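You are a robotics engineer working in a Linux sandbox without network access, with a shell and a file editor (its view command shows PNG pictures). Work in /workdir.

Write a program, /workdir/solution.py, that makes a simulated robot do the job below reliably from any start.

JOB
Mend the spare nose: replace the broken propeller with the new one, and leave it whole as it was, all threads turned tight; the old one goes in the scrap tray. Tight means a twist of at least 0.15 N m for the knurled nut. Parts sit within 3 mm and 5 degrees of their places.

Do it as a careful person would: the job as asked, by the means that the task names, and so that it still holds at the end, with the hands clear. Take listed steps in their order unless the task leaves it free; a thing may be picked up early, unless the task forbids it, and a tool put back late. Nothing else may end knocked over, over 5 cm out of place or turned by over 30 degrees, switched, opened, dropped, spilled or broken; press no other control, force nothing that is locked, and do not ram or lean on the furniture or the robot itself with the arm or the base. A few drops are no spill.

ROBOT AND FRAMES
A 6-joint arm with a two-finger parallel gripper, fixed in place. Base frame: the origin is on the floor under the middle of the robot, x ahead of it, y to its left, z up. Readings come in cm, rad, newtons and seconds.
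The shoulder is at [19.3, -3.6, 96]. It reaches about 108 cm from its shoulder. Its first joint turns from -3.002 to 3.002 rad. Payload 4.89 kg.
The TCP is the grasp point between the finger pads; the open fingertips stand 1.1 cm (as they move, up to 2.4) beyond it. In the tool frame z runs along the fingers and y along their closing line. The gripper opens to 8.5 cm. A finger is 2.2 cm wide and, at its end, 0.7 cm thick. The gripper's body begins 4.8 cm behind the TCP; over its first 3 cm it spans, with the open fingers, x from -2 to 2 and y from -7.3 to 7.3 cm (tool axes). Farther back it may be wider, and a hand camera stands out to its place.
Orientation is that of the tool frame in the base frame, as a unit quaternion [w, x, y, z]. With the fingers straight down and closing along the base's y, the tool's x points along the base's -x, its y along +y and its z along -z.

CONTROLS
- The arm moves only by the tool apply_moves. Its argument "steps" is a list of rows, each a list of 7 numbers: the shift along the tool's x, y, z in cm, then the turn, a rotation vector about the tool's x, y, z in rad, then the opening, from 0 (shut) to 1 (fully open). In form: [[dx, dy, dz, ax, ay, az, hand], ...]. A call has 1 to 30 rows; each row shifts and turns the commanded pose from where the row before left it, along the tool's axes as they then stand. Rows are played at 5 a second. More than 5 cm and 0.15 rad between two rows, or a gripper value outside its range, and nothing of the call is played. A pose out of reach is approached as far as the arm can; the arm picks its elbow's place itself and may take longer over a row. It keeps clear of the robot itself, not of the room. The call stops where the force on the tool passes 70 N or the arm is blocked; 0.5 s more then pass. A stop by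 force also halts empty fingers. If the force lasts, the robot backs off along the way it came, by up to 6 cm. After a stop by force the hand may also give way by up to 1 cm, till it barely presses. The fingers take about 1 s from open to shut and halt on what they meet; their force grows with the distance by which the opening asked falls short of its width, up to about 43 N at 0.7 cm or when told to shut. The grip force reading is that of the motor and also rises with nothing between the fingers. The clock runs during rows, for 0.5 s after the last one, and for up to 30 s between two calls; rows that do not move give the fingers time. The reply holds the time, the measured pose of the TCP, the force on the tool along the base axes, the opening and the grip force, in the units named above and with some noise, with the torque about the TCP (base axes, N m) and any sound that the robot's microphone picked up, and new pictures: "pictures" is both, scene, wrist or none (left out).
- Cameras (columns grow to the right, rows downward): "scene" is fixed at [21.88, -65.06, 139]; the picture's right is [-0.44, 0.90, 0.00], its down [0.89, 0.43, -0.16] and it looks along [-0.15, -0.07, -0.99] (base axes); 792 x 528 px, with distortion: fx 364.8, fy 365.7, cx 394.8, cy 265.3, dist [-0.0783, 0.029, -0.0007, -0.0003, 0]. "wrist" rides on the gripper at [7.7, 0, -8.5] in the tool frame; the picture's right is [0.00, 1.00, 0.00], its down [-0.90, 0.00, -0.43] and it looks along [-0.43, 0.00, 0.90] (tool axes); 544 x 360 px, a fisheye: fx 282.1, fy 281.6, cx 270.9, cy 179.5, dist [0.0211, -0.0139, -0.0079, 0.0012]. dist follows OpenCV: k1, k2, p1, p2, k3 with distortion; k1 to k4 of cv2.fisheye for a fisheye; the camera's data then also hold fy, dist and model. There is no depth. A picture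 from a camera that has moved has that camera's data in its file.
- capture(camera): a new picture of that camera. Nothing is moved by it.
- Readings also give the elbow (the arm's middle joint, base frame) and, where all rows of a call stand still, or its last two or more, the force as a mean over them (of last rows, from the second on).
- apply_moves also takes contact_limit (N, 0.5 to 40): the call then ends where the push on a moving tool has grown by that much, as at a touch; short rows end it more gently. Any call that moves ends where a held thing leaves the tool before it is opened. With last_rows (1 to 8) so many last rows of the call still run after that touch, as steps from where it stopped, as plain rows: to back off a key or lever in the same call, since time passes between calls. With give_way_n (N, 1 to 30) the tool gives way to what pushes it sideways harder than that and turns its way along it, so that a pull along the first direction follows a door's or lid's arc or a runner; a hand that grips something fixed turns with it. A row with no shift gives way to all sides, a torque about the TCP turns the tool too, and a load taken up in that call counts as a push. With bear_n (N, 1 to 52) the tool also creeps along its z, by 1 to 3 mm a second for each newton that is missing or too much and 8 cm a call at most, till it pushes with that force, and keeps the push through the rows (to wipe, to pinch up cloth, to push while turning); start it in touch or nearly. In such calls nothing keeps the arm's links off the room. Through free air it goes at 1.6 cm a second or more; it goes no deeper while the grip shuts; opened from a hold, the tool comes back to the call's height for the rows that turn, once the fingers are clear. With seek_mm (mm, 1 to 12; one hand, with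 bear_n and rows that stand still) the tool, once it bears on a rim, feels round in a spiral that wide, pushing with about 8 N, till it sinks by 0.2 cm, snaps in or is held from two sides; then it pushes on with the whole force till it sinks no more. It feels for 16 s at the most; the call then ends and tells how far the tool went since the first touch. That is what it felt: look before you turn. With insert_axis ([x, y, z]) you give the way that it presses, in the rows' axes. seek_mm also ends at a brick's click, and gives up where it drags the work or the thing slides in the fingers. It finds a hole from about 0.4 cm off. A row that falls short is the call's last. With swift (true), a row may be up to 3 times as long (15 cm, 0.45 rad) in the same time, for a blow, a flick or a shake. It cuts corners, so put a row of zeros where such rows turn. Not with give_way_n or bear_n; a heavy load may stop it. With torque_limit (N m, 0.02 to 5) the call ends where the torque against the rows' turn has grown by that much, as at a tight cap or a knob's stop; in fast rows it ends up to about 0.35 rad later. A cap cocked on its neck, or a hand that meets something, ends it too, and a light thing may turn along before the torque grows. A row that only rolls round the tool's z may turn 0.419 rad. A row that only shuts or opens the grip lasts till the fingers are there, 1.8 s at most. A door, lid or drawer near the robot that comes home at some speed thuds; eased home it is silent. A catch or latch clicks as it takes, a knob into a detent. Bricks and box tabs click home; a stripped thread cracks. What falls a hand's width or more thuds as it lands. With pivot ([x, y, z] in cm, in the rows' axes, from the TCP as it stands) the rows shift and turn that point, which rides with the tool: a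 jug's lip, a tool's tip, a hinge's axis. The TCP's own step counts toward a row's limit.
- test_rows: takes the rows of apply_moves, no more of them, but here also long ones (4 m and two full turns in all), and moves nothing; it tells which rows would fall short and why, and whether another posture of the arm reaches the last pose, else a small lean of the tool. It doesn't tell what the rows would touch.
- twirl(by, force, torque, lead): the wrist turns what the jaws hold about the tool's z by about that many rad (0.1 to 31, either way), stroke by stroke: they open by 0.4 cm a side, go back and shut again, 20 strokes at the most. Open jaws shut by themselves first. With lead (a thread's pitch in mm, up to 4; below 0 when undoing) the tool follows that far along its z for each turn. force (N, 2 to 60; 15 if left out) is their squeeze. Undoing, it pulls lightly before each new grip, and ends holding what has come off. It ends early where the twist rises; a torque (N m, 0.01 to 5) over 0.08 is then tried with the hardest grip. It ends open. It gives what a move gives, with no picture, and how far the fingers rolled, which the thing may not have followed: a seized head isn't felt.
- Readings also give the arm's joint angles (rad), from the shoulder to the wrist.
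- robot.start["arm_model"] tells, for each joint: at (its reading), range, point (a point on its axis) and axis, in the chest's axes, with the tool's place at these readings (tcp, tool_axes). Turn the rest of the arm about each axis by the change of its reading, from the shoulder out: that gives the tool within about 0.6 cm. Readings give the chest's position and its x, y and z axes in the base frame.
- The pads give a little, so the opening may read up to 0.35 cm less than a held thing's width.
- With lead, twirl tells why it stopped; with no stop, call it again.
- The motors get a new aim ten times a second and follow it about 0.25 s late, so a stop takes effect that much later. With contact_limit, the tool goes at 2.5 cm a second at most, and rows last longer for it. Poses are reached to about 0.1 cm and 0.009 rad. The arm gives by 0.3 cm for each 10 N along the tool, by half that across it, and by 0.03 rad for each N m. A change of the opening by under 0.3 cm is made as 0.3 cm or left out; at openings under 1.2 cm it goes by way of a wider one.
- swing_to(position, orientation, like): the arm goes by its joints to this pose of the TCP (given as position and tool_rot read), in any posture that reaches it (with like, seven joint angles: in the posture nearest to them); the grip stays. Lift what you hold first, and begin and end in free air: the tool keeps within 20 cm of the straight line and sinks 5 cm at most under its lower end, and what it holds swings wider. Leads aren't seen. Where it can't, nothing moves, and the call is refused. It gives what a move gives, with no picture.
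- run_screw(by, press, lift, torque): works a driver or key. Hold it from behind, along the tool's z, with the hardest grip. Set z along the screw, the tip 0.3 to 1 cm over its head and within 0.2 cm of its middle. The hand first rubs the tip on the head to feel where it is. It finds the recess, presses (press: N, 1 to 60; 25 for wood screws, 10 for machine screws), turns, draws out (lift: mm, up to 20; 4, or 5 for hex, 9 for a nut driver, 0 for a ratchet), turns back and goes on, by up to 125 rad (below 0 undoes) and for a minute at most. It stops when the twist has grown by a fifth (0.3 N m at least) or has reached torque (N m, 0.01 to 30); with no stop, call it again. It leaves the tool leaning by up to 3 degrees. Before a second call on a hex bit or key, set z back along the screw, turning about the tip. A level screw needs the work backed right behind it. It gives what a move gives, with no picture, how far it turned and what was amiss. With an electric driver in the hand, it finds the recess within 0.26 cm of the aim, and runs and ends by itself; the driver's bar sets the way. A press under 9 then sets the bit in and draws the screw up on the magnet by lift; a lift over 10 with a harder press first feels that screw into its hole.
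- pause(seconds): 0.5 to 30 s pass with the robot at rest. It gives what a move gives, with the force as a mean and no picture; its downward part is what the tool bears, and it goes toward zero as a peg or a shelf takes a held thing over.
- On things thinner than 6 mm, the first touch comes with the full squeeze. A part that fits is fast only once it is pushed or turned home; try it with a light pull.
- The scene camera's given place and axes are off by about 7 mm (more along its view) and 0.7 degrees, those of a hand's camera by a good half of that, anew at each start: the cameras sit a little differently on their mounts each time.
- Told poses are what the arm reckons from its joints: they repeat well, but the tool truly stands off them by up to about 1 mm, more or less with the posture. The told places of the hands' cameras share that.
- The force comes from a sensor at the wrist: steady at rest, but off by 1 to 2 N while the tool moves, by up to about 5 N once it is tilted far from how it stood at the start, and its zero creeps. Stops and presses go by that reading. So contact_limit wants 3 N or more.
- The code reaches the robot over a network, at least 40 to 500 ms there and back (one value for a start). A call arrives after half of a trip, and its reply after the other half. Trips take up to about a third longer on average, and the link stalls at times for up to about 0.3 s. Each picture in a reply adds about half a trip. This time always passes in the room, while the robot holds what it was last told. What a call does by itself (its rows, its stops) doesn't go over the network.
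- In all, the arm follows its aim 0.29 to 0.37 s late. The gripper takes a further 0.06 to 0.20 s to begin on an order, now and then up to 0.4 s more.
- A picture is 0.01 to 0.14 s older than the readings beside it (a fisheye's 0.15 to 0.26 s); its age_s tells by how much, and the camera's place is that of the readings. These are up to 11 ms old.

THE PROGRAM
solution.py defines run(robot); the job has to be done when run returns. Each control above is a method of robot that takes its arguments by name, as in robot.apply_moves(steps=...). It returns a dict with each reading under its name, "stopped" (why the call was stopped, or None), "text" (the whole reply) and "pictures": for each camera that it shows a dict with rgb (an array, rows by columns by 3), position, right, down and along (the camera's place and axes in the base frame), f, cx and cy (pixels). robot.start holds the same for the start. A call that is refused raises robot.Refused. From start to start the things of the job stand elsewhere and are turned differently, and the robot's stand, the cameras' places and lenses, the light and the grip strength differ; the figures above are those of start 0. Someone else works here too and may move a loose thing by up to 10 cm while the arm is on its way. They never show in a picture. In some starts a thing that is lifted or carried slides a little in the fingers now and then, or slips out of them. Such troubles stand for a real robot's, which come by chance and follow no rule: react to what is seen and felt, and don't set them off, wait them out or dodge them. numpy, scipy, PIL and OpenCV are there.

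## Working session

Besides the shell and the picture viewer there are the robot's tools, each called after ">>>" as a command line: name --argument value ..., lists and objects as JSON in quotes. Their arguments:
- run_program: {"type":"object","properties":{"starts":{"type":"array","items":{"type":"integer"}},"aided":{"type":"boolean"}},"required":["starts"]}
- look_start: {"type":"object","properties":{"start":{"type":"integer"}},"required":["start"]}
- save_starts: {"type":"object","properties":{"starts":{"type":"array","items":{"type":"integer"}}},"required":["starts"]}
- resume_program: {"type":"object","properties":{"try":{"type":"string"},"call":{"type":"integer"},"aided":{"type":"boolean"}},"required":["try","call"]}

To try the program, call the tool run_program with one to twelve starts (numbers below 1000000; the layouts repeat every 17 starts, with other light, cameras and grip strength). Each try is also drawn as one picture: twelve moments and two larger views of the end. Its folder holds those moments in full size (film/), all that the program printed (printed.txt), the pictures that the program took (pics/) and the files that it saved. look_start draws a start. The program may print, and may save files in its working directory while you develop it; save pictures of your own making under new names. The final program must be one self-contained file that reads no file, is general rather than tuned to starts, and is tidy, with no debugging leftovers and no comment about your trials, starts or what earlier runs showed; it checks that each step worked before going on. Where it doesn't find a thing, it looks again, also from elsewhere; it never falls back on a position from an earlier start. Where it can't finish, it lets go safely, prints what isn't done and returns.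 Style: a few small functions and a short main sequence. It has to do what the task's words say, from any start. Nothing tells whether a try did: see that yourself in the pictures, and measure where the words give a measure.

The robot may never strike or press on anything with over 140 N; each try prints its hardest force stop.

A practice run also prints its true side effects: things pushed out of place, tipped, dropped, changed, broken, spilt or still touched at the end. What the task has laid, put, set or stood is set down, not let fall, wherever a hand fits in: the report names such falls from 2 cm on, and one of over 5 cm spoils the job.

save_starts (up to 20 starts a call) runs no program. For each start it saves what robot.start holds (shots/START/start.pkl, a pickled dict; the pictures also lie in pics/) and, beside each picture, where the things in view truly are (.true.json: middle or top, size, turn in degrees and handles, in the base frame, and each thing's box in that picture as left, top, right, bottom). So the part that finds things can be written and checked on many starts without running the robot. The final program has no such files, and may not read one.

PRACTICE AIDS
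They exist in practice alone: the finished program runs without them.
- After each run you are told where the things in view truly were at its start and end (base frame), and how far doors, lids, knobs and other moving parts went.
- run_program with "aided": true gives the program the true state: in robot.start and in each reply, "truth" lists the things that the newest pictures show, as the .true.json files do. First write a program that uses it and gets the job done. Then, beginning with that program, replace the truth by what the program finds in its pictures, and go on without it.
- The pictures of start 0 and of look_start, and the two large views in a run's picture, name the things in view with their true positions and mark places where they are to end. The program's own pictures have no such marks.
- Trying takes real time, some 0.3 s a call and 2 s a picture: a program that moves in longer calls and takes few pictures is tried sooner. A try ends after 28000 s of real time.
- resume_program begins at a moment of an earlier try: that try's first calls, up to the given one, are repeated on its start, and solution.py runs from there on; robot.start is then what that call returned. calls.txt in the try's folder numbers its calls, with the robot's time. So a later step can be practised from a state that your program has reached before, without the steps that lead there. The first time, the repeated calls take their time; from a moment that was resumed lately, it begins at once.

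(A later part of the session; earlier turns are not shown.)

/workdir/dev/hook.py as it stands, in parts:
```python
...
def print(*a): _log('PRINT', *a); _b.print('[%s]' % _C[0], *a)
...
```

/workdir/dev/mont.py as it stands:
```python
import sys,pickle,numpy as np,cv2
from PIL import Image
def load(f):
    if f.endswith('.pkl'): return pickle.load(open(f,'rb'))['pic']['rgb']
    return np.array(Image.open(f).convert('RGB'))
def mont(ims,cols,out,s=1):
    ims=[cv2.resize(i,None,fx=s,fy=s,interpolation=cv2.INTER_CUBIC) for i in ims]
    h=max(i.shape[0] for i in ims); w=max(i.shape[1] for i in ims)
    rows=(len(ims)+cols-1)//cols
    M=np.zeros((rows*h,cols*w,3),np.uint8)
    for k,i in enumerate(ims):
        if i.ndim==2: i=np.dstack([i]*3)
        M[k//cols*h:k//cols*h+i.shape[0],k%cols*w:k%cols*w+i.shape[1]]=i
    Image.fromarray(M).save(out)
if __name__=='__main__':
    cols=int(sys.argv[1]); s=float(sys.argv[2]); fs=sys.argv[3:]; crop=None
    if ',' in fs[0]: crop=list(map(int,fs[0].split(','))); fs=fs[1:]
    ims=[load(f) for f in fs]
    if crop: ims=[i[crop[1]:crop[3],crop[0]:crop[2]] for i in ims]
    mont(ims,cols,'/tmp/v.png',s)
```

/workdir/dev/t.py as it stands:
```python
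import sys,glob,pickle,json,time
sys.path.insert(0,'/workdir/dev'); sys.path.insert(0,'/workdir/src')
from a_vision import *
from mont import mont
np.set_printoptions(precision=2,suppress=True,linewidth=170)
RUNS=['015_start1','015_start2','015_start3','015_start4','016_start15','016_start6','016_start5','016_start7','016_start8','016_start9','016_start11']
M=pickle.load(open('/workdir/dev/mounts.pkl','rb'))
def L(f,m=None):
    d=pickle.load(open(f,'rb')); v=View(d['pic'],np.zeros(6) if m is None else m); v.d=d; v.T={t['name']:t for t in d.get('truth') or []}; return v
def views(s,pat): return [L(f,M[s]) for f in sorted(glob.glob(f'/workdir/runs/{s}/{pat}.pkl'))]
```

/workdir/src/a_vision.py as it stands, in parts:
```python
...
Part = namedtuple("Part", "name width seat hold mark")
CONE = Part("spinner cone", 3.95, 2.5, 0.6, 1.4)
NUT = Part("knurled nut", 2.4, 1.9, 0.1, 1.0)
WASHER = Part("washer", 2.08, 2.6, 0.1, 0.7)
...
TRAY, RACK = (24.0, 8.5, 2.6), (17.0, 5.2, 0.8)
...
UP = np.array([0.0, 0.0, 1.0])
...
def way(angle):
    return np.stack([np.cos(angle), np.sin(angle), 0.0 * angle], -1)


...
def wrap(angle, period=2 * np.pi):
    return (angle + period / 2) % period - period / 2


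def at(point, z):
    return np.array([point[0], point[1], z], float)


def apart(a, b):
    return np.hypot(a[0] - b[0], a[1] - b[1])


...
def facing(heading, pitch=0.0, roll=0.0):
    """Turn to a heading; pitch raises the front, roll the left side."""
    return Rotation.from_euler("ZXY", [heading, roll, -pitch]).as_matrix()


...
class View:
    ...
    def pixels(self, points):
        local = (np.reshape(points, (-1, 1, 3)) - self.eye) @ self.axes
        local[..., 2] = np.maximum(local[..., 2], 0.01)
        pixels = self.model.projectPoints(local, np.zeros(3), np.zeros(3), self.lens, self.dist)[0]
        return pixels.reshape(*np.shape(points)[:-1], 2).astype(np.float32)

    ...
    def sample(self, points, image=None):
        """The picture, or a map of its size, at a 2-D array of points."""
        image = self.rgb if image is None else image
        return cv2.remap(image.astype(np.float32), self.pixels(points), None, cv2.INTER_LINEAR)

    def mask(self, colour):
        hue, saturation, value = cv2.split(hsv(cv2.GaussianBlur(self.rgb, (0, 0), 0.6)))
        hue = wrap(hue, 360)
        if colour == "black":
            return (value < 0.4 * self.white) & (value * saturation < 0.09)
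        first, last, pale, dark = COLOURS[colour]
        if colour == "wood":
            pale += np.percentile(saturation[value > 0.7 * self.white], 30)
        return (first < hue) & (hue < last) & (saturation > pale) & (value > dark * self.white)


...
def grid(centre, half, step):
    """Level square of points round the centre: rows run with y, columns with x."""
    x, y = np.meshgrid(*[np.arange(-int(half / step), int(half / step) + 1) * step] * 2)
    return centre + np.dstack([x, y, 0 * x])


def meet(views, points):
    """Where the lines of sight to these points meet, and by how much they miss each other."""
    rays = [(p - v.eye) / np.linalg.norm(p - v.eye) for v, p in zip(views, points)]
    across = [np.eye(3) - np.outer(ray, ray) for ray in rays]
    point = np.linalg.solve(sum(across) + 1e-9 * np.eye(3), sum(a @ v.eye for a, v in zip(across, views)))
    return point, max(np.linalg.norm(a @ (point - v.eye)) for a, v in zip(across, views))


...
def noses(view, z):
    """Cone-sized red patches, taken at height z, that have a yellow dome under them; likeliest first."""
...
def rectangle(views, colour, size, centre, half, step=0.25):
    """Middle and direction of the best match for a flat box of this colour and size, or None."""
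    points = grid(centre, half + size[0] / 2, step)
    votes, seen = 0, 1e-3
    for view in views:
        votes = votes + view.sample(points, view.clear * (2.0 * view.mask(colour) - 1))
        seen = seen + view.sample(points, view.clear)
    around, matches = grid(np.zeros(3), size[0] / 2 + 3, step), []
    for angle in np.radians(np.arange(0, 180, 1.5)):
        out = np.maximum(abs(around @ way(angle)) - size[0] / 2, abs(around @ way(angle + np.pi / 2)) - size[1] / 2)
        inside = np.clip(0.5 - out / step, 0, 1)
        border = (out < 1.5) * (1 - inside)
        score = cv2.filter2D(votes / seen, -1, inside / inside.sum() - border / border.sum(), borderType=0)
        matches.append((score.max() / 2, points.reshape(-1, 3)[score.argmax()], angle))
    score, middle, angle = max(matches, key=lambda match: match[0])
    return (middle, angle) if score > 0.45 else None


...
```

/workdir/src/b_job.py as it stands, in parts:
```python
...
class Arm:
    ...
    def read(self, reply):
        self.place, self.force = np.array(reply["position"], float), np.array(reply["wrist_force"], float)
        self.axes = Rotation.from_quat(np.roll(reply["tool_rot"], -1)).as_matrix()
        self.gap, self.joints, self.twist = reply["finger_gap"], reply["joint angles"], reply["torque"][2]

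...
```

```bash
cd /workdir; cat runs/019_start10/log.txt | cut -c1-330; echo; grep -n -B14 "PRINT broken" runs/019_start0/log.txt | cut -c1-300; grep -v "^  #\|^  pic\|^  test" runs/019_start0/log.txt | cut -c1-200; grep -A40 "twirl.*rose to" runs/019_start0/log.txt | cut -c1-200 | head -24; grep seek runs/019_start0/log.txt | cut -c1-250
```

```text
  #1 swing 4.6 [-5.09, 42.93, 128.23] [0.1, -0.4, -0.4] -0.01 8.51 q7 1.5 {'like': [1.517, -0.1, 0.0, 1.3, 1.2, 1.5707963267948966, 1.517]}
FIND_NOSE 
  pic 1
  #3 apply 11.9 [36.1, -32.5, 128.14] [0.3, 0.7, 0.0] -0.01 8.51 q7 0.0 
  #4 apply 13.8 [22.55, -41.08, 128.16] [-0.1, 0.6, -0.2] 0.0 8.51 q7 -0.2  out of reach, approached as far as the arm can: row 5 (row 5: the arm would meet the robot's body; short by 3.3 cm and 0.035 rad)
PRINT Stopped: the arm did not get there. Not done: find the nose and its parts; take the cone off; measure the shaft; undo the nut; take the washer off; lay the broken propeller in the scrap tray; fit the new propeller; fit the washer; tighten the nut; snap the cone on

123-SCRAP broken propeller 
124-  #119 apply 390.9 [20.62, -78.47, 90.08] [0.1, 0.3, 0.6] -0.02 1.89 q7 0.8 
125-  #121 apply 392.5 [20.71, -78.41, 93.05] [-0.2, 0.4, 0.8] -0.03 1.89 q7 0.8 
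126-  #123 apply 395.1 [1.07, -84.68, 103.01] [0.0, 0.7, 0.3] -0.01 1.89 q7 1.0 
127-  pic 16
128-  #126 apply 398.7 [1.11, -84.69, 103.05] [-0.1, 0.4, 0.2] -0.01 1.89 q7 -0.3 
129-  pic 17
130-FIND_TRAY 
131- -> find_tray (array([  3.34, -48.27,  75.59]), np.float64(1.5184364492350666))
132-LOWER [  3.45 -46.12  74.43] 
133-  #129 apply 403.3 [3.42, -46.1, 93.14] [0.2, 0.4, 0.6] -0.01 1.89 q7 -0.3 
134-  #130 apply 408.0 [3.43, -46.06, 84.56] [0.3, 0.6, 0.7] -0.01 1.89 q7 -0.3 {'contact_limit': 5}
135-  #131 apply 411.7 [3.43, -46.06, 78.44] [-0.2, 0.6, 0.4] -0.01 1.89 q7 -0.3 {'contact_limit': 5}
136-  #132 apply 416.9 [3.41, -46.06, 78.16] [0.0, 0.9, 0.4] -0.02 1.89 q7 -0.3 {'contact_limit': 4}
137:PRINT broken propeller: the arm did not get there
FIND_NOSE 
CALIBRATE 
 -> calibrate [0.42 0.28 0.07 0.   0.   0.  ]
SIGHT spinner cone [ 19.98 -78.39  84.23] 
 -> sight (array([ 20.61, -78.46,  84.45]), array([0., 0., 0.]))
    truth [20.4, -78.4, 86.8] [84.5, 89.1] -135.0 0
RACK_SPOTS [ 10.36 -68.21  74.75] 0.7853981633974483 
 -> rack_spots {Part(name='spinner cone', width=3.95, seat=2.5, hold=0.6, mark=1.4): (array([  5.97, -72.6 ,  74.75]), np.float64(-2.356194490192345)), Part(name='washer', width=2.08, seat=2.6, hold=0
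FIND_TRAY 
 -> find_tray (array([  1.11, -84.71,  75.51]), np.float64(2.8012534494508987))
SIGHT new propeller [ 28.   -64.5   74.65] 
 -> sight (array([ 27.65, -64.35,  75.96]), array([ 6.44, -6.42, -0.04]))
    truth [27.5, -64.3, 76.5] [76.0, 77.0] -45.0 0
GRASP spinner cone [ 20.61 -78.46  84.45] -2.3523606463038442 0 0 {'feel': False}
PARK spinner cone 
LOWER [  5.97 -72.6   74.75] 
 -> lower -0.032995304977987416
MEASURE_SHAFT 
SIGHT knurled nut [ 20.61 -78.46  85.05] 
 -> sight (array([ 20.59, -78.52,  84.82]), array([0., 0., 0.]))
    truth [20.4, -78.4, 85.6] [85.1, 86.1] -135.0 0
GRASP knurled nut [ 20.59 -78.52  85.13] -2.3523606463038442 0 0 {'feel': False}
PARK knurled nut 
LOWER [ 12.69 -65.88  74.75] 
 -> lower 0.29753410678671344
GRASP washer [ 20.59 -78.52  84.43] -2.3523606463038442 0 0 {'feel': False}
PARK washer 
LOWER [  9.23 -69.34  74.75] 
 -> lower 0.06524839250099035
GRASP broken propeller [ 20.59 -78.52  83.43] -2.3523606463038442 0 0 {'feel': False}
SCRAP broken propeller 
FIND_TRAY 
 -> find_tray (array([  3.34, -48.27,  75.59]), np.float64(1.5184364492350666))
LOWER [  3.45 -46.12  74.43] 
PRINT broken propeller: the arm did not get there
PARK broken propeller 
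LOWER [  8.48 -62.31  73.95] 
 -> lower 0.12267696392954974
SIGHT broken propeller [  8.48 -62.31  73.95] 
 -> sight (array([  8.38, -62.48,  73.91]), array([-6.35, -6.35, -0.42]))
    truth [7.4, -63.2, 74.5] [74.0, 75.0] -135.0 0
GRASP broken propeller [  8.38 -62.48  73.91] -2.3557283105030455 0 0 {'feel': True}
SCRAP broken propeller 
FIND_TRAY 
 -> find_tray (array([  0.84, -85.02,  75.59]), np.float64(2.827433388230814))
LOWER [ -1.21 -84.36  74.43] 
 -> lower 0.22714285714285154
SIGHT broken propeller [ -1.21 -84.36  74.43] 
 -> sight (array([ -0.95, -84.5 ,  74.54]), array([ 8.51, -2.85, -0.51]))
    truth [0.0, -84.8, 74.9] [74.4, 75.4] -19.0 0
SIGHT new propeller [ 27.65 -64.35  75.96] 
 -> sight (array([ 27.67, -64.32,  76.02]), array([ 6.43, -6.38,  0.03]))
    truth [27.5, -64.3, 76.5] [76.0, 77.0] -45.0 0
GRASP new propeller [ 27.67 -64.32  76.02] -0.7815230102486006 0 0 {'feel': False}
FIT new propeller 
SIGHT new propeller [ 20.59 -78.52  83.43] 
 -> sight (array([ 20.65, -78.46,  83.36]), array([ 6.41,  6.44, -0.02]))
    truth [20.5, -78.4, 83.9] [83.4, 84.4] -135.0 0
SIGHT washer [  9.23 -69.34  74.75] 
 -> sight (array([  9.39, -69.35,  74.72]), array([0., 0., 0.]))
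    truth [9.3, -69.3, 75.1] [74.8, 75.5] -135.0 0
GRASP washer [  9.39 -69.35  74.72] -2.356194490192345 0 0 {'feel': True}
FIT washer 
SIGHT knurled nut [ 12.69 -65.88  74.75] 
 -> sight (array([ 12.89, -65.96,  74.58]), array([0., 0., 0.]))
    truth [12.7, -65.9, 75.3] [74.8, 75.8] 45.0 0
GRASP knurled nut [ 12.89 -65.96  74.58] -2.356194490192345 0 0 {'feel': True}
FIT knurled nut {'proud': 0.6}
SIGHT knurled nut [ 20.59 -78.52  85.13] 
 -> sight (array([ 20.6 , -78.5 ,  84.93]), array([0., 0., 0.]))
    truth [20.4, -78.4, 85.6] [85.1, 86.1] 44.0 0
SIGHT spinner cone [  5.97 -72.6   74.75] 
 -> sight (array([  6.  , -72.77,  74.7 ]), array([0., 0., 0.]))
    truth [5.9, -72.7, 77.1] [74.8, 79.3] -134.0 0
GRASP spinner cone [  6.   -72.77  74.7 ] -2.356194490192345 0 0 {'feel': False}
FIT spinner cone {'proud': 0.15}
SIGHT spinner cone [ 20.59 -78.52  84.53] 
 -> sight (array([ 20.63, -78.46,  84.51]), array([0., 0., 0.]))
    truth [20.4, -78.4, 86.8] [84.5, 89.1] -134.0 0
PRINT The nose is mended.
  #256 twirl 848.9 [20.46, -78.37, 88.04] [0.5, 0.4, 0.9] -0.03 3.57 q7 0.2 {'by': 25, 'force': 20, 'lead': 1, 'torque': 0.3} fingers rolled: 4.66 strokes: 4 stopped: the twist at the wrist rose to th
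  #257 apply 850.4 [20.46, -78.37, 88.04] [0.2, 0.4, 0.9] -0.03 3.57 q7 0.2 
  #258 apply 852.5 [20.6, -78.49, 87.66] [0.4, 0.3, 0.6] -0.04 3.57 q7 0.8 
  #259 apply 854.6 [20.47, -78.4, 87.67] [-2.0, 3.6, 1.4] -0.06 2.39 q7 0.8 
  #260 apply 856.0 [20.46, -78.41, 87.66] [-4.3, 4.2, 1.7] 0.1 2.39 q7 0.8 
  #261 apply 857.3 [20.45, -78.42, 87.66] [-4.5, 3.8, 1.7] 0.2 2.35 q7 0.8 
  #262 apply 858.7 [20.45, -78.43, 87.66] [-3.6, 4.7, 1.8] 0.21 2.35 q7 0.8 
  #263 apply 860.0 [20.45, -78.43, 87.66] [-3.6, 4.0, 1.8] 0.19 2.39 q7 0.8 
  #264 apply 861.3 [20.44, -78.44, 87.66] [-3.6, 3.8, 1.6] 0.24 2.39 q7 0.9 
  #265 apply 863.6 [20.43, -78.44, 87.66] [1.1, 0.3, 0.7] -0.03 3.59 q7 0.9 
  #266 apply 865.3 [20.62, -78.51, 91.7] [0.3, 0.5, 0.2] -0.04 3.59 q7 0.9 
  #268 apply 866.9 [20.61, -78.51, 93.03] [0.4, 0.3, 0.2] -0.04 3.59 q7 0.9 
SIGHT knurled nut [ 20.59 -78.52  85.13] 
  #270 apply 870.6 [20.62, -78.52, 93.04] [0.5, 0.2, 0.3] -0.03 8.53 q7 -0.8 
  pic 34
  #273 apply 874.8 [20.61, -78.51, 93.04] [0.6, 0.8, 0.7] -0.04 8.53 q7 0.8 
  pic 35
 -> sight (array([ 20.6 , -78.5 ,  84.93]), array([0., 0., 0.]))
    truth [20.4, -78.4, 85.6] [85.1, 86.1] 44.0 0
SIGHT spinner cone [  5.97 -72.6   74.75] 
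  #276 apply 878.6 [6.02, -72.59, 93.0] [0.9, 0.5, 0.4] -0.04 8.53 q7 -0.8 
  pic 36
  #279 apply 882.8 [5.99, -72.61, 92.98] [0.8, 0.4, 0.6] -0.03 8.53 q7 0.8 
  pic 37
  #199 apply 568.2 [20.34, -78.53, 86.0] [0.7, 0.5, 1.7] -0.01 1.91 q7 0.8 {'bear_n': 6, 'seek_mm': 4} the tool went since the first touch: [-0.2, 0.0, -3.59] stopped in row 3: it sank and bears again, or is held from two sides; the commanded pose is
  #229 apply 630.7 [20.46, -78.41, 87.03] [0.6, -0.1, 1.8] -0.01 2.08 q7 0.8 {'bear_n': 6, 'seek_mm': 4} the tool went since the first touch: [-0.05, 0.05, -2.48] stopped in row 3: it sank and bears again, or is held from two sides; the commanded pos
  #253 apply 679.4 [20.45, -78.42, 88.32] [0.2, 0.5, 1.3] -0.02 2.35 q7 0.8 {'bear_n': 6, 'seek_mm': 4} the tool went since the first touch: [-0.06, 0.06, -1.1] stopped in row 3: it sank and bears again, or is held from two sides; the commanded pose 
```

```bash
cd /workdir; python3 dev/mont.py 2 1 runs/019_start0/016.pkl runs/019_start0/017.pkl; grep -n "twirl" -B3 runs/019_start0/log.txt | cut -c1-130 | head -12; sed -n 131,140p runs/019_start0/log.txt | cut -c1-400; grep "contact_limit': 4" runs/019_start0/log.txt | head -3 | cut -c1-400
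```

```text
79-  #77 apply 122.1 [20.62, -78.56, 87.61] [0.2, -0.1, 0.2] -0.01 3.89 q7 0.8 {'contact_limit': 4}
80-  #78 apply 124.0 [20.48, -78.42, 87.66] [-2.9, 4.3, 1.2] 0.0 2.35 q7 0.8 
81-  #79 apply 126.7 [20.46, -78.4, 87.68] [-3.6, 4.5, 1.5] -0.04 2.35 q7 0.0 
82:  #80 twirl 195.4 [20.44, -78.47, 87.94] [0.2, 0.4, 0.6] 0.0 3.59 q7 -2.6 {'by': -25, 'force': 20, 'lead': -1} fingers rolled: 
83:  #81 twirl 261.1 [20.47, -78.4, 88.24] [0.2, 0.5, 0.1] -0.01 3.59 q7 -2.6 {'by': -25, 'force': 20, 'lead': -1} fingers rolled:
84:  #82 twirl 308.5 [20.44, -78.43, 88.92] [0.1, 0.5, -0.2] -0.02 2.35 q7 -2.6 {'by': -25, 'force': 20, 'lead': -1} fingers rolle
--
272-  #251 apply 673.1 [20.57, -78.48, 90.54] [0.7, 0.2, 0.7] -0.02 2.35 q7 0.8 {'contact_limit': 5}
273-  #252 apply 676.1 [20.5, -78.47, 89.44] [-0.1, 0.5, 1.1] 0.01 2.35 q7 0.8 {'contact_limit': 4}
274-  #253 apply 679.4 [20.45, -78.42, 88.32] [0.2, 0.5, 1.3] -0.02 2.35 q7 0.8 {'bear_n': 6, 'seek_mm': 4} the tool went since th
275:  #254 twirl 746.0 [20.44, -78.45, 88.13] [0.3, 0.4, 0.7] -0.02 3.59 q7 2.7 {'by': 25, 'force': 20, 'lead': 1, 'torque': 0.3} 
276:  #255 twirl 811.2 [20.45, -78.41, 88.0] [0.6, 0.3, 0.2] -0.03 3.57 q7 2.7 {'by': 25, 'force': 20, 'lead': 1, 'torque': 0.3} f
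 -> find_tray (array([  3.34, -48.27,  75.59]), np.float64(1.5184364492350666))
LOWER [  3.45 -46.12  74.43] 
  #129 apply 403.3 [3.42, -46.1, 93.14] [0.2, 0.4, 0.6] -0.01 1.89 q7 -0.3 
  #130 apply 408.0 [3.43, -46.06, 84.56] [0.3, 0.6, 0.7] -0.01 1.89 q7 -0.3 {'contact_limit': 5}
  #131 apply 411.7 [3.43, -46.06, 78.44] [-0.2, 0.6, 0.4] -0.01 1.89 q7 -0.3 {'contact_limit': 5}
  #132 apply 416.9 [3.41, -46.06, 78.16] [0.0, 0.9, 0.4] -0.02 1.89 q7 -0.3 {'contact_limit': 4}
PRINT broken propeller: the arm did not get there
PARK broken propeller 
LOWER [  8.48 -62.31  73.95] 
  #133 apply 420.2 [3.44, -46.03, 82.15] [0.0, 1.0, 0.0] -0.03 1.89 q7 -0.3 
  #40 apply 61.5 [20.61, -78.46, 87.27] [0.1, 0.1, 0.2] -0.02 5.44 q7 0.8 {'contact_limit': 4}
  #50 apply 82.7 [5.94, -72.6, 77.56] [0.3, 0.2, 1.3] -0.01 3.99 q7 0.6 {'contact_limit': 4}
  #67 apply 107.6 [20.65, -78.55, 89.41] [0.2, 0.3, 1.0] -0.01 0.0 q7 0.8 {'contact_limit': 4}
```

View /tmp/v.png

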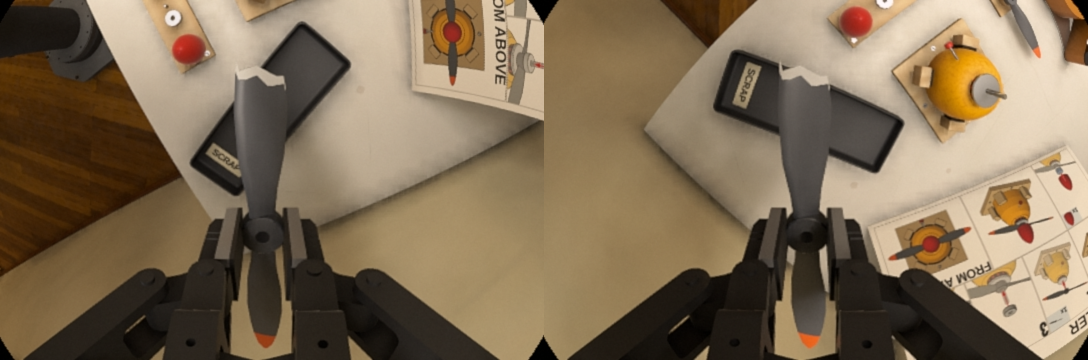

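```bash
cd /workdir; python3 - <<'E'
exec(open('/workdir/dev/t.py').read())
from scipy.optimize import minimize
data=[]
for s in ['016_start7','016_start8','016_start6']:
    vs=views(s,'0[4-7]*'); c=meet(vs[2:],[noses(v,85.9)[0] for v in vs[2:]])[0]
    data+=[(v,at(c,84.5)) for v in vs[1:]]
    for v in views(s,'*intray')+views(s,'*far')[:1]:
        if 'spinner cone' in v.T: data.append((v,at(v.T['spinner cone']['centre'],74.8)))
def sil(v,foot,R,H,p,q):
    z=np.linspace(0,1,14); r=R*(1-z**p)**q
    P=foot+r[:,None,None]*way(np.arange(24)*np.pi/12)+(z*H)[:,None,None]*UP
    h=cv2.convexHull(v.pixels(P).reshape(-1,2)); m=np.zeros((360*2,544*2),np.uint8); cv2.fillConvexPoly(m,np.int32((h*2+.5)*16),1,8,4); return cv2.resize(np.float32(m),(544,360),interpolation=cv2.INTER_AREA)
ms=[]
for v,f in data:
    m=v.mask('red')&(cv2.dilate(sil(v,f,2,4.6,2,.5),np.ones((11,11)))>0); h=cv2.convexHull(np.argwhere(m)[:,::-1].astype(np.int32)); ms.append(cv2.fillConvexPoly(np.zeros((360,544),np.float32),h,1))
def iou(x): return np.array([np.minimum(a,m).sum()/np.maximum(a,m).sum() for (v,f),m in zip(data,ms) for a in [sil(v,f,*x)]])
r=minimize(lambda x:-iou(x).mean(),[2,4.6,2,.5],method='Nelder-Mead',options=dict(maxfev=120)); print(r.x,iou(r.x),iou([1.98,4.6,2,.5]).mean(),-r.fun)
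E
```

```text
[1.86 4.24 3.03 0.51] [0.92 0.87 0.95 0.93 0.94 0.92 0.93 0.95 0.93 0.93 0.91 0.9  0.95 0.82 0.89] 0.89103794 0.9162890315055847
```

```bash
cd /workdir; python3 - <<'E'
s=open('/workdir/src/a_vision.py').read()
s=s.replace('''            return (value < 0.4 * self.white) & (value * saturation < 0.09)
''','''            return (value < 0.52 * self.white) & (value * saturation < 0.09)
        if colour == "light":
            return value > 0.55 * self.white
''')
s=s.replace('''        votes = votes + view.sample(points, view.clear * (2.0 * view.mask(colour) - 1))
''','''        box = view.mask(colour)
        votes = votes + view.sample(points, view.clear * np.where(box, 1, -1 * view.mask("light")))
''')
s=s.replace('''    """Middle and direction of the best match for a flat box of this colour and size, or None."""''','''    """Middle and direction of the best match for a box of this colour and size on the light bench, or None."""''')
s=s.replace('''        matches.append((score.max() / 2,''','''        score[apart(points.T, centre).T > half] = 0
        matches.append((score.max() / 2,''')
s=s.replace("    return (middle, angle) if score > 0.45 else None","    SC.append(round(score,2))\n    return (middle, angle) if score > 0.55 else None")
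s=s.replace('NUT = Part("knurled nut", 2.4, 1.9, 0.1, 1.0)','NUT = Part("knurled nut", 2.4, 1.9, 0.1, 0.8)')
open('/workdir/src/a_vision.py','w').write(s)
exec(open('/workdir/dev/t.py').read())
import a_vision; a_vision.SC=SC=[]
for s in RUNS:
    vs=views(s,'0[1-7]*'); T=vs[0].T; c=np.array(T['spinner cone']['centre']); h=np.radians(T['broken propeller']['yaw']+90); u,w=way(h),way(h+np.pi/2)
    p,a=rectangle(vs[:4],'wood',RACK,at(c,74.8),20); print(s[9:],'rack %.2f %.2f %.2f %.1f'%(SC[-1],(p-c)@u,(p-c)@w,np.degrees(wrap(a-h-np.pi/2,np.pi))),end=' ')
    tr=[v.T['scrap tray'] for v in vs if 'scrap tray' in v.T][0]
    p,a=rectangle(vs[:4],'black',TRAY,at(c,75.6),35); print('tray %.2f'%SC[-1],(p-tr.get('centre',tr.get('top')))[:2],'%.1f'%np.degrees(wrap(a-np.radians(tr['yaw']+90),np.pi)),end=' ')
    rectangle(vs[:4],'black',TRAY,at(c,75.6)+15*w-15*u,22); print('other',SC[-1])
vs=[L(f'/workdir/runs/019_start0/0{n}.pkl',np.array([.42,.28,.07,.005,.003,.006])) for n in (16,17)]
for v in vs: v.clear[:,235:300]=0
print(rectangle(vs,'black',TRAY,np.array([20,-78,75.6]),36),SC[-1])
E
```

```text
1 rack 0.93 -14.32 -0.18 0.0 tray 0.59 [-0.05 -0.3 ] -1.5 other 0.4
2 rack 0.93 -14.50 -0.00 0.0 tray 0.58 [ 0.25 -0.75] 3.0 other 0.39
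3 rack 0.93 -14.32 0.18 0.0 tray 0.57 [-0.25 -0.1 ] 1.0 other 0.34
4 rack 0.94 -14.50 -0.00 0.0 tray 0.65 [0.1  0.05] -0.5 other 0.39
15 rack 0.93 -14.32 -0.18 0.0 tray 0.68 [-0.  -0.5] -0.5 other 0.32
6 rack 0.93 -14.67 -0.18 0.0 tray 0.66 [-0.1  -0.35] 1.0 other 0.34
5 rack 0.94 -14.50 -0.00 0.0 tray 0.58 [-0.15 -0.5 ] 2.0 other 0.38
7 rack 0.96 -14.50 -0.00 0.0 tray 0.65 [-0.1  -0.15] 0.0 other 0.38
8 rack 0.94 -14.50 -0.00 0.0 tray 0.62 [ 0.2 -0.3] 0.5 other 0.38
9 rack 0.93 -14.32 -0.18 0.0 tray 0.65 [-0.3  -0.05] 0.0 other 0.42
11 rack 0.94 -14.67 -0.18 0.0 tray 0.60 [-0.4  -0.15] -0.5 other 0.36
(array([  1.  , -84.75,  75.6 ]), np.float64(2.8012534494508987)) 0.63
```

```bash
cd /workdir; python3 - <<'E'
exec(open('/workdir/dev/t.py').read())
ims=[]
for s in RUNS[:3]+RUNS[6:7]:
    vs=views(s,'0[1-4]*'); tr=[v.T['scrap tray'] for v in vs if 'scrap tray' in v.T][0]
    c=at(tr.get('centre',tr.get('top')),75.6); a=np.radians(tr['yaw']+90)
    P=c+grid(np.zeros(3),16,0.1)[80:-80]@facing(a).T
    votes=sum(v.sample(P,v.clear*np.where(v.mask('black'),1,-1*v.mask('light'))) for v in vs)/(sum(v.sample(P,v.clear) for v in vs)+1e-3)
    row=[np.uint8(v.sample(P)) for v in vs]+[np.dstack([np.uint8(127+127*votes)]*3)]
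    for im in row: cv2.rectangle(im,(40,38),(280,122),(255,0,0),1)
    ims+=row
mont(ims,5,'/tmp/v.png')
E
```

```text
(no output)
```

View /tmp/v.png

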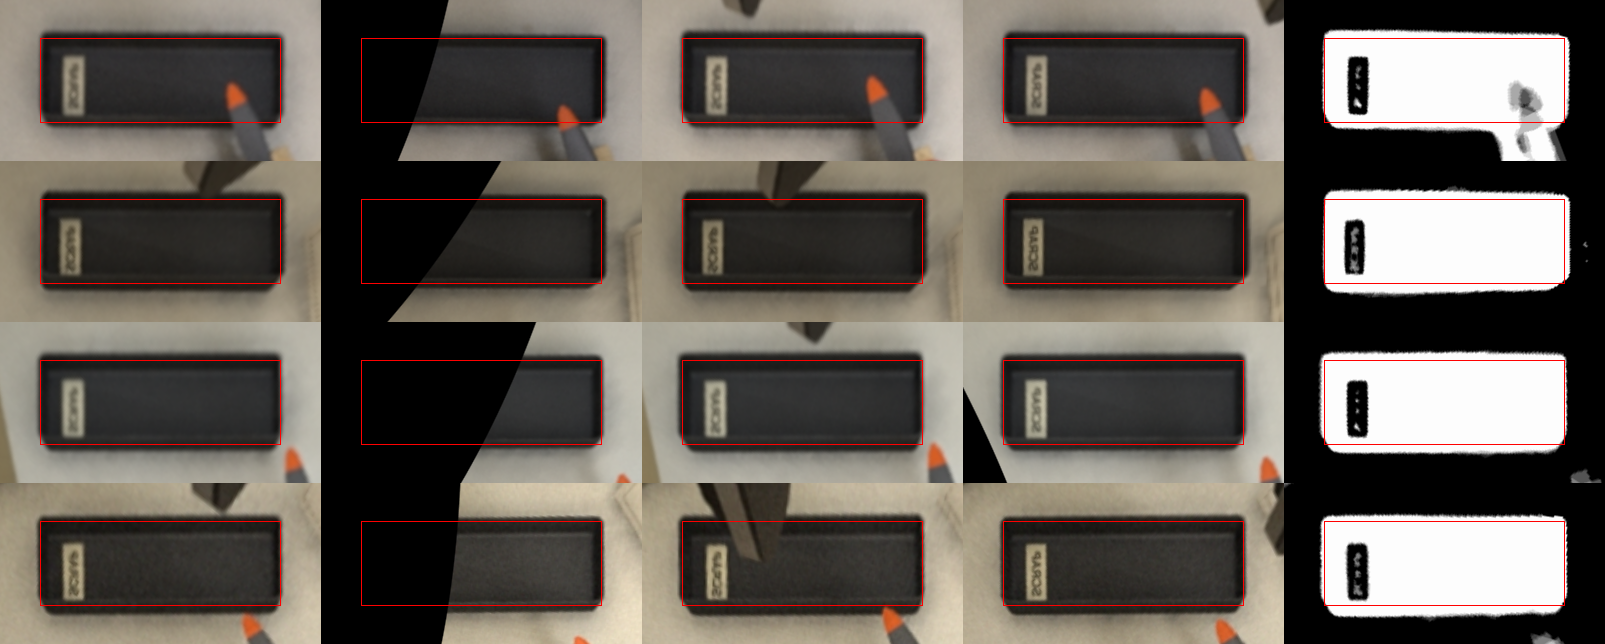

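```bash
cd /workdir && cat src/a_vision.py
```

```text
"""Mend the spare nose: cone, nut, washer and broken propeller off; new propeller, washer, nut and cone on.

Lengths are in cm, angles in rad, places in the base frame.
"""
from collections import namedtuple
from contextlib import suppress
from itertools import combinations, islice, product

import cv2
import numpy as np
from scipy.optimize import least_squares
from scipy.spatial.transform import Rotation

# width: across the grip; seat: its underside below the shaft's tip when fitted;
# hold, mark: height over its underside of the fingertips, and of what the camera measures
Part = namedtuple("Part", "name width seat hold mark")
CONE = Part("spinner cone", 3.95, 2.5, 0.6, 1.4)
NUT = Part("knurled nut", 2.4, 1.9, 0.1, 0.8)
WASHER = Part("washer", 2.08, 2.6, 0.1, 0.7)
OLD = Part("broken propeller", 1.9, 3.6, 0.15, 1.0)
NEW = Part("new propeller", 1.9, 3.6, 0.15, 0.6)
BLADE = 9.1                                   # hub to the middle of an orange tip
NOSE_HEIGHT = 13.0                            # bench to the shaft's tip
USUAL_BENCH = 75.0                            # only aims the first look
TRAY, RACK = (24.0, 8.5, 2.6), (17.0, 5.2, 0.8)
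# hue from, hue to (degrees), least saturation (wood: over the bench's), least brightness
COLOURS = {"red": (-18, 11.5, 0.55, 0.2), "orange": (11.5, 27, 0.52, 0.4), "yellow": (30, 52, 0.8, 0.35),
           "blue": (-170, -120, 0.4, 0.1), "wood": (22, 55, 0.12, 0.55)}
UP = np.array([0.0, 0.0, 1.0])
DOWN = np.diag([-1.0, 1.0, -1.0])             # tool axes: fingers down, camera looking along +x


class Trouble(Exception):
    """A step did not come out as it should."""


# ---------------------------------------------------------------- geometry

def way(angle):
    return np.stack([np.cos(angle), np.sin(angle), 0.0 * angle], -1)


def bearing(vector):
    return np.arctan2(vector[1], vector[0])


def wrap(angle, period=2 * np.pi):
    return (angle + period / 2) % period - period / 2


def at(point, z):
    return np.array([point[0], point[1], z], float)


def apart(a, b):
    return np.hypot(a[0] - b[0], a[1] - b[1])


def turn(vector):
    return Rotation.from_rotvec(vector).as_matrix()


def facing(heading, pitch=0.0, roll=0.0):
    """Turn to a heading; pitch raises the front, roll the left side."""
    return Rotation.from_euler("ZXY", [heading, roll, -pitch]).as_matrix()


def fingertips(gap):
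    """How far the fingertips stand beyond the TCP."""
    return np.interp(gap, [0, 2.1, 3.6, 5.3, 8.5], [2.43, 2.4, 2.29, 2.04, 1.1])


# ---------------------------------------------------------------- seeing

class View:
    """One picture with its camera; `mount` corrects the camera's told place and axes."""

    def __init__(self, picture, mount=np.zeros(6)):
        self.rgb = picture["rgb"]
        self.white = np.percentile(self.rgb.max(2), 80) / 255
        self.clear = np.ones(self.rgb.shape[:2])                   # what the hand does not hide
        self.clear[int(0.57 * len(self.clear)):] = 0
        self.lens = np.array([[picture["f"], 0, picture["cx"]],
                              [0, picture.get("fy", picture["f"]), picture["cy"]], [0, 0, 1.0]])
        self.dist = np.array(picture.get("dist", np.zeros(5)), float)
        self.model = cv2.fisheye if picture.get("model") == "fisheye" else cv2
        axes = np.array([picture["right"], picture["down"], picture["along"]], float).T
        self.told = np.array(picture["position"], float), Rotation.from_matrix(axes).as_matrix()
        self.remount(mount)

    def remount(self, mount):
        self.eye = self.told[0] + self.told[1] @ mount[:3]
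        self.axes = self.told[1] @ turn(mount[3:])

    def rays(self, pixels):
        flat = self.model.undistortPoints(np.array(pixels, float).reshape(-1, 1, 2), self.lens, self.dist)[:, 0]
        rays = np.c_[flat, np.ones(len(flat))] @ self.axes.T
        return rays / np.linalg.norm(rays, axis=1, keepdims=True)

    def pixels(self, points):
        local = (np.reshape(points, (-1, 1, 3)) - self.eye) @ self.axes
        local[..., 2] = np.maximum(local[..., 2], 0.01)
        pixels = self.model.projectPoints(local, np.zeros(3), np.zeros(3), self.lens, self.dist)[0]
        return pixels.reshape(*np.shape(points)[:-1], 2).astype(np.float32)

    def on_level(self, pixels, z):
        rays = self.rays(pixels)
        return self.eye + rays * (z - self.eye[2]) / np.minimum(rays[:, 2:], -0.01)

    def sample(self, points, image=None):
        """The picture, or a map of its size, at a 2-D array of points."""
        image = self.rgb if image is None else image
        return cv2.remap(image.astype(np.float32), self.pixels(points), None, cv2.INTER_LINEAR)

    def mask(self, colour):
        hue, saturation, value = cv2.split(hsv(cv2.GaussianBlur(self.rgb, (0, 0), 0.6)))
        hue = wrap(hue, 360)
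        if colour == "black":
            return (value < 0.52 * self.white) & (value * saturation < 0.09)
        if colour == "light":
            return value > 0.55 * self.white
        first, last, pale, dark = COLOURS[colour]
        if colour == "wood":
            pale += np.percentile(saturation[value > 0.7 * self.white], 30)
        return (first < hue) & (hue < last) & (saturation > pale) & (value > dark * self.white)


def hsv(rgb):
    return cv2.cvtColor(np.float32(rgb) / 255, cv2.COLOR_RGB2HSV)


def grid(centre, half, step):
    """Level square of points round the centre: rows run with y, columns with x."""
    x, y = np.meshgrid(*[np.arange(-int(half / step), int(half / step) + 1) * step] * 2)
    return centre + np.dstack([x, y, 0 * x])


def meet(views, points):
    """Where the lines of sight to these points meet, and by how much they miss each other."""
    rays = [(p - v.eye) / np.linalg.norm(p - v.eye) for v, p in zip(views, points)]
    across = [np.eye(3) - np.outer(ray, ray) for ray in rays]
    point = np.linalg.solve(sum(across) + 1e-9 * np.eye(3), sum(a @ v.eye for a, v in zip(across, views)))
    return point, max(np.linalg.norm(a @ (point - v.eye)) for a, v in zip(across, views))


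def calibrate(views):
    """The wrist camera's mount that brings the features shared by these views onto their epipolar lines."""
    sift = cv2.SIFT_create(contrastThreshold=0.02, enable_precise_upscale=True)
    features = [sift.detectAndCompute(cv2.cvtColor(v.rgb, cv2.COLOR_RGB2GRAY), None) for v in views]
    pairs = []
    for i, j in zip(*np.triu_indices(len(views), 1)):
        (keys_i, marks_i), (keys_j, marks_j) = features[i], features[j]
        matches = cv2.BFMatcher().knnMatch(marks_i, marks_j, k=2) if min(len(keys_i), len(keys_j)) > 1 else []
        pixels = np.array([keys_i[m.queryIdx].pt + keys_j[m.trainIdx].pt
                           for m, other in matches if m.distance < 0.7 * other.distance]).reshape(-1, 4)
        pixels = pixels[np.linalg.norm(pixels[:, :2] - pixels[:, 2:], axis=1) > 3]   # not the fingers
        if len(pixels):
            a, b = views[i], views[j]
            pairs.append((a, b, a.rays(pixels[:, :2]) @ a.axes, b.rays(pixels[:, 2:]) @ b.axes))

    def errors(mount):
        for view in views:
            view.remount(mount)
        found = [np.zeros(0)]
        for a, b, rays_a, rays_b in pairs:
            rays_a, rays_b = rays_a @ a.axes.T, rays_b @ b.axes.T
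            normal_a, normal_b = np.cross(a.eye - b.eye, rays_a), np.cross(a.eye - b.eye, rays_b)
            found.append(a.lens[0, 0] * (normal_a * rays_b).sum(1) / np.sqrt((normal_a ** 2 + normal_b ** 2).sum(1)))
        return np.concatenate(found)

    mount = np.zeros(6)
    for limit, scale in ((12, 2), (2, 0.4), (1, 0.3)):
        good = abs(errors(mount)) < limit
        mount = least_squares(lambda m: np.r_[errors(m)[good], 0.5 * m[:3], 20 * m[3:]], mount,
                              loss="cauchy", f_scale=scale, x_scale=[1, 1, 1, 0.03, 0.03, 0.03]).x
    if (abs(errors(mount)) < 1).sum() < 100:
        raise Trouble("too little in the pictures to check the camera")
    return mount


def blobs(view, colour, z, least, most):
    """Middles of the compact patches of a colour whose area, taken at height z, lies within the bounds."""
    mask = cv2.medianBlur(np.uint8(view.mask(colour)), 3)
    found = []
    for outline in cv2.findContours(mask, cv2.RETR_EXTERNAL, cv2.CHAIN_APPROX_SIMPLE)[0]:
        hull = cv2.convexHull(outline)
        if cv2.contourArea(outline) > max(4, 0.6 * cv2.contourArea(hull)):
            moments = cv2.moments(hull)
            point = view.on_level([moments["m10"] / moments["m00"], moments["m01"] / moments["m00"]], z)[0]
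            slant = (view.eye[2] - z) / np.linalg.norm(view.eye - point)
            if least < slant * cv2.contourArea(np.float32(view.on_level(hull, z)[:, :2])) < most:
                found.append(point)
    return found


def noses(view, z):
    """Cone-sized red patches, taken at height z, that have a yellow dome under them; likeliest first."""
    red, yellow = view.mask("red"), view.mask("yellow")
    found = []
    for point in blobs(view, "red", z, 6, 24):
        dome = grid(point - 7.5 * UP, 3, 0.25)
        found.append((view.sample(dome, yellow).sum() / (view.sample(dome, ~red).sum() + 1), point))
    return [point for share, point in sorted(found, key=lambda f: -f[0]) if share > 0.15]


def rings(view, centre, half, least, brightness=0.0):
    """Middles of grey faces with a washer's rim and hole, on the centre's level; clearest first."""
    step = max(0.04, half / 300)
    points = grid(centre, half + 1.5, step)
    image = cv2.GaussianBlur(view.sample(points), (0, 0), 0.05 / step)
    along_y, along_x = np.gradient(np.log(image + 20), step, axis=(0, 1))
    score = np.zeros(image.shape[:2], np.float32)
    for x, y, _ in way(np.arange(12) * np.pi / 12):
        edge = np.float32(np.minimum(np.linalg.norm(x * along_x + y * along_y, axis=2), 3)) ** 0.5
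        for radius, weight in ((1.03, 2), (-1.03, 2), (0.3, 1), (-0.3, 1), (0.67, -2), (-0.67, -2)):
            shift = np.array([[1, 0, -radius * x / step], [0, 1, -radius * y / step]])
            score += weight / 72 * cv2.warpAffine(edge, shift, edge.shape[::-1])
    _, saturation, value = cv2.split(hsv(cv2.blur(image, (int(1.4 / step),) * 2)))
    score *= (saturation < 0.4) & (value > brightness * view.white) & (view.sample(points, view.clear) > 0.5)
    peaks = (score > least) & (score == cv2.dilate(score, np.ones((int(2 / step),) * 2)))
    return list(points[peaks][np.argsort(-score[peaks])])


def rectangle(views, colour, size, centre, half, step=0.25):
    """Middle and direction of the best match for a box of this colour and size on the light bench, or None."""
    points = grid(centre, half + size[0] / 2, step)
    votes, seen = 0, 1e-3
    for view in views:
        box = view.mask(colour)
        votes = votes + view.sample(points, view.clear * np.where(box, 1, -1 * view.mask("light")))
        seen = seen + view.sample(points, view.clear)
    around, matches = grid(np.zeros(3), size[0] / 2 + 3, step), []
    for angle in np.radians(np.arange(0, 180, 1.5)):
        out = np.maximum(abs(around @ way(angle)) - size[0] / 2, abs(around @ way(angle + np.pi / 2)) - size[1] / 2)
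        inside = np.clip(0.5 - out / step, 0, 1)
        border = (out < 1.5) * (1 - inside)
        score = cv2.filter2D(votes / seen, -1, inside / inside.sum() - border / border.sum(), borderType=0)
        score[apart(points.T, centre).T > half] = 0
        matches.append((score.max() / 2, points.reshape(-1, 3)[score.argmax()], angle))
    score, middle, angle = max(matches, key=lambda match: match[0])
    SC.append(round(score,2))
    return (middle, angle) if score > 0.55 else None


def marks(view, part, near, within):
    """Where a part may be in this view, nearest first: its middle, or a propeller's two ends."""
    z = near[2]
    if part is CONE:
        found = [[p] for p in blobs(view, "red", z, 8, 20)]
    elif part is NUT:
        found = [[p] for p in blobs(view, "blue", z, 2.3, 7)]
    elif part is WASHER:
        found = [[p] for p in rings(view, near, within, 0.75, brightness=0.45)[:2]]
    else:
        tips = [p for p in blobs(view, "orange", z, 0.45, 2.6) if apart(p, near) < within + BLADE]
        found = [[a, b] for a, b in combinations(tips, 2) if abs(apart(a, b) - 2 * BLADE) < 1.5]
        hubs = [[tip, hub] for tip in tips for hub in rings(view, tip, BLADE, 0.6)[:3]
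                if abs(apart(tip, hub) - BLADE) < 0.8]
        if part is OLD:
            found = [[tip, 2 * hub - tip] for tip, hub in hubs if all(apart(2 * hub - tip, p) > 2 for p in tips)]
        else:
            found = [pair for pair in found if any(apart(np.mean(pair, 0), hub) < 1.5 for _, hub in hubs)]
    found = [np.array(points) for points in found if apart(np.mean(points, 0), near) < within]
    return sorted(found, key=lambda points: apart(points.mean(0), near))
```

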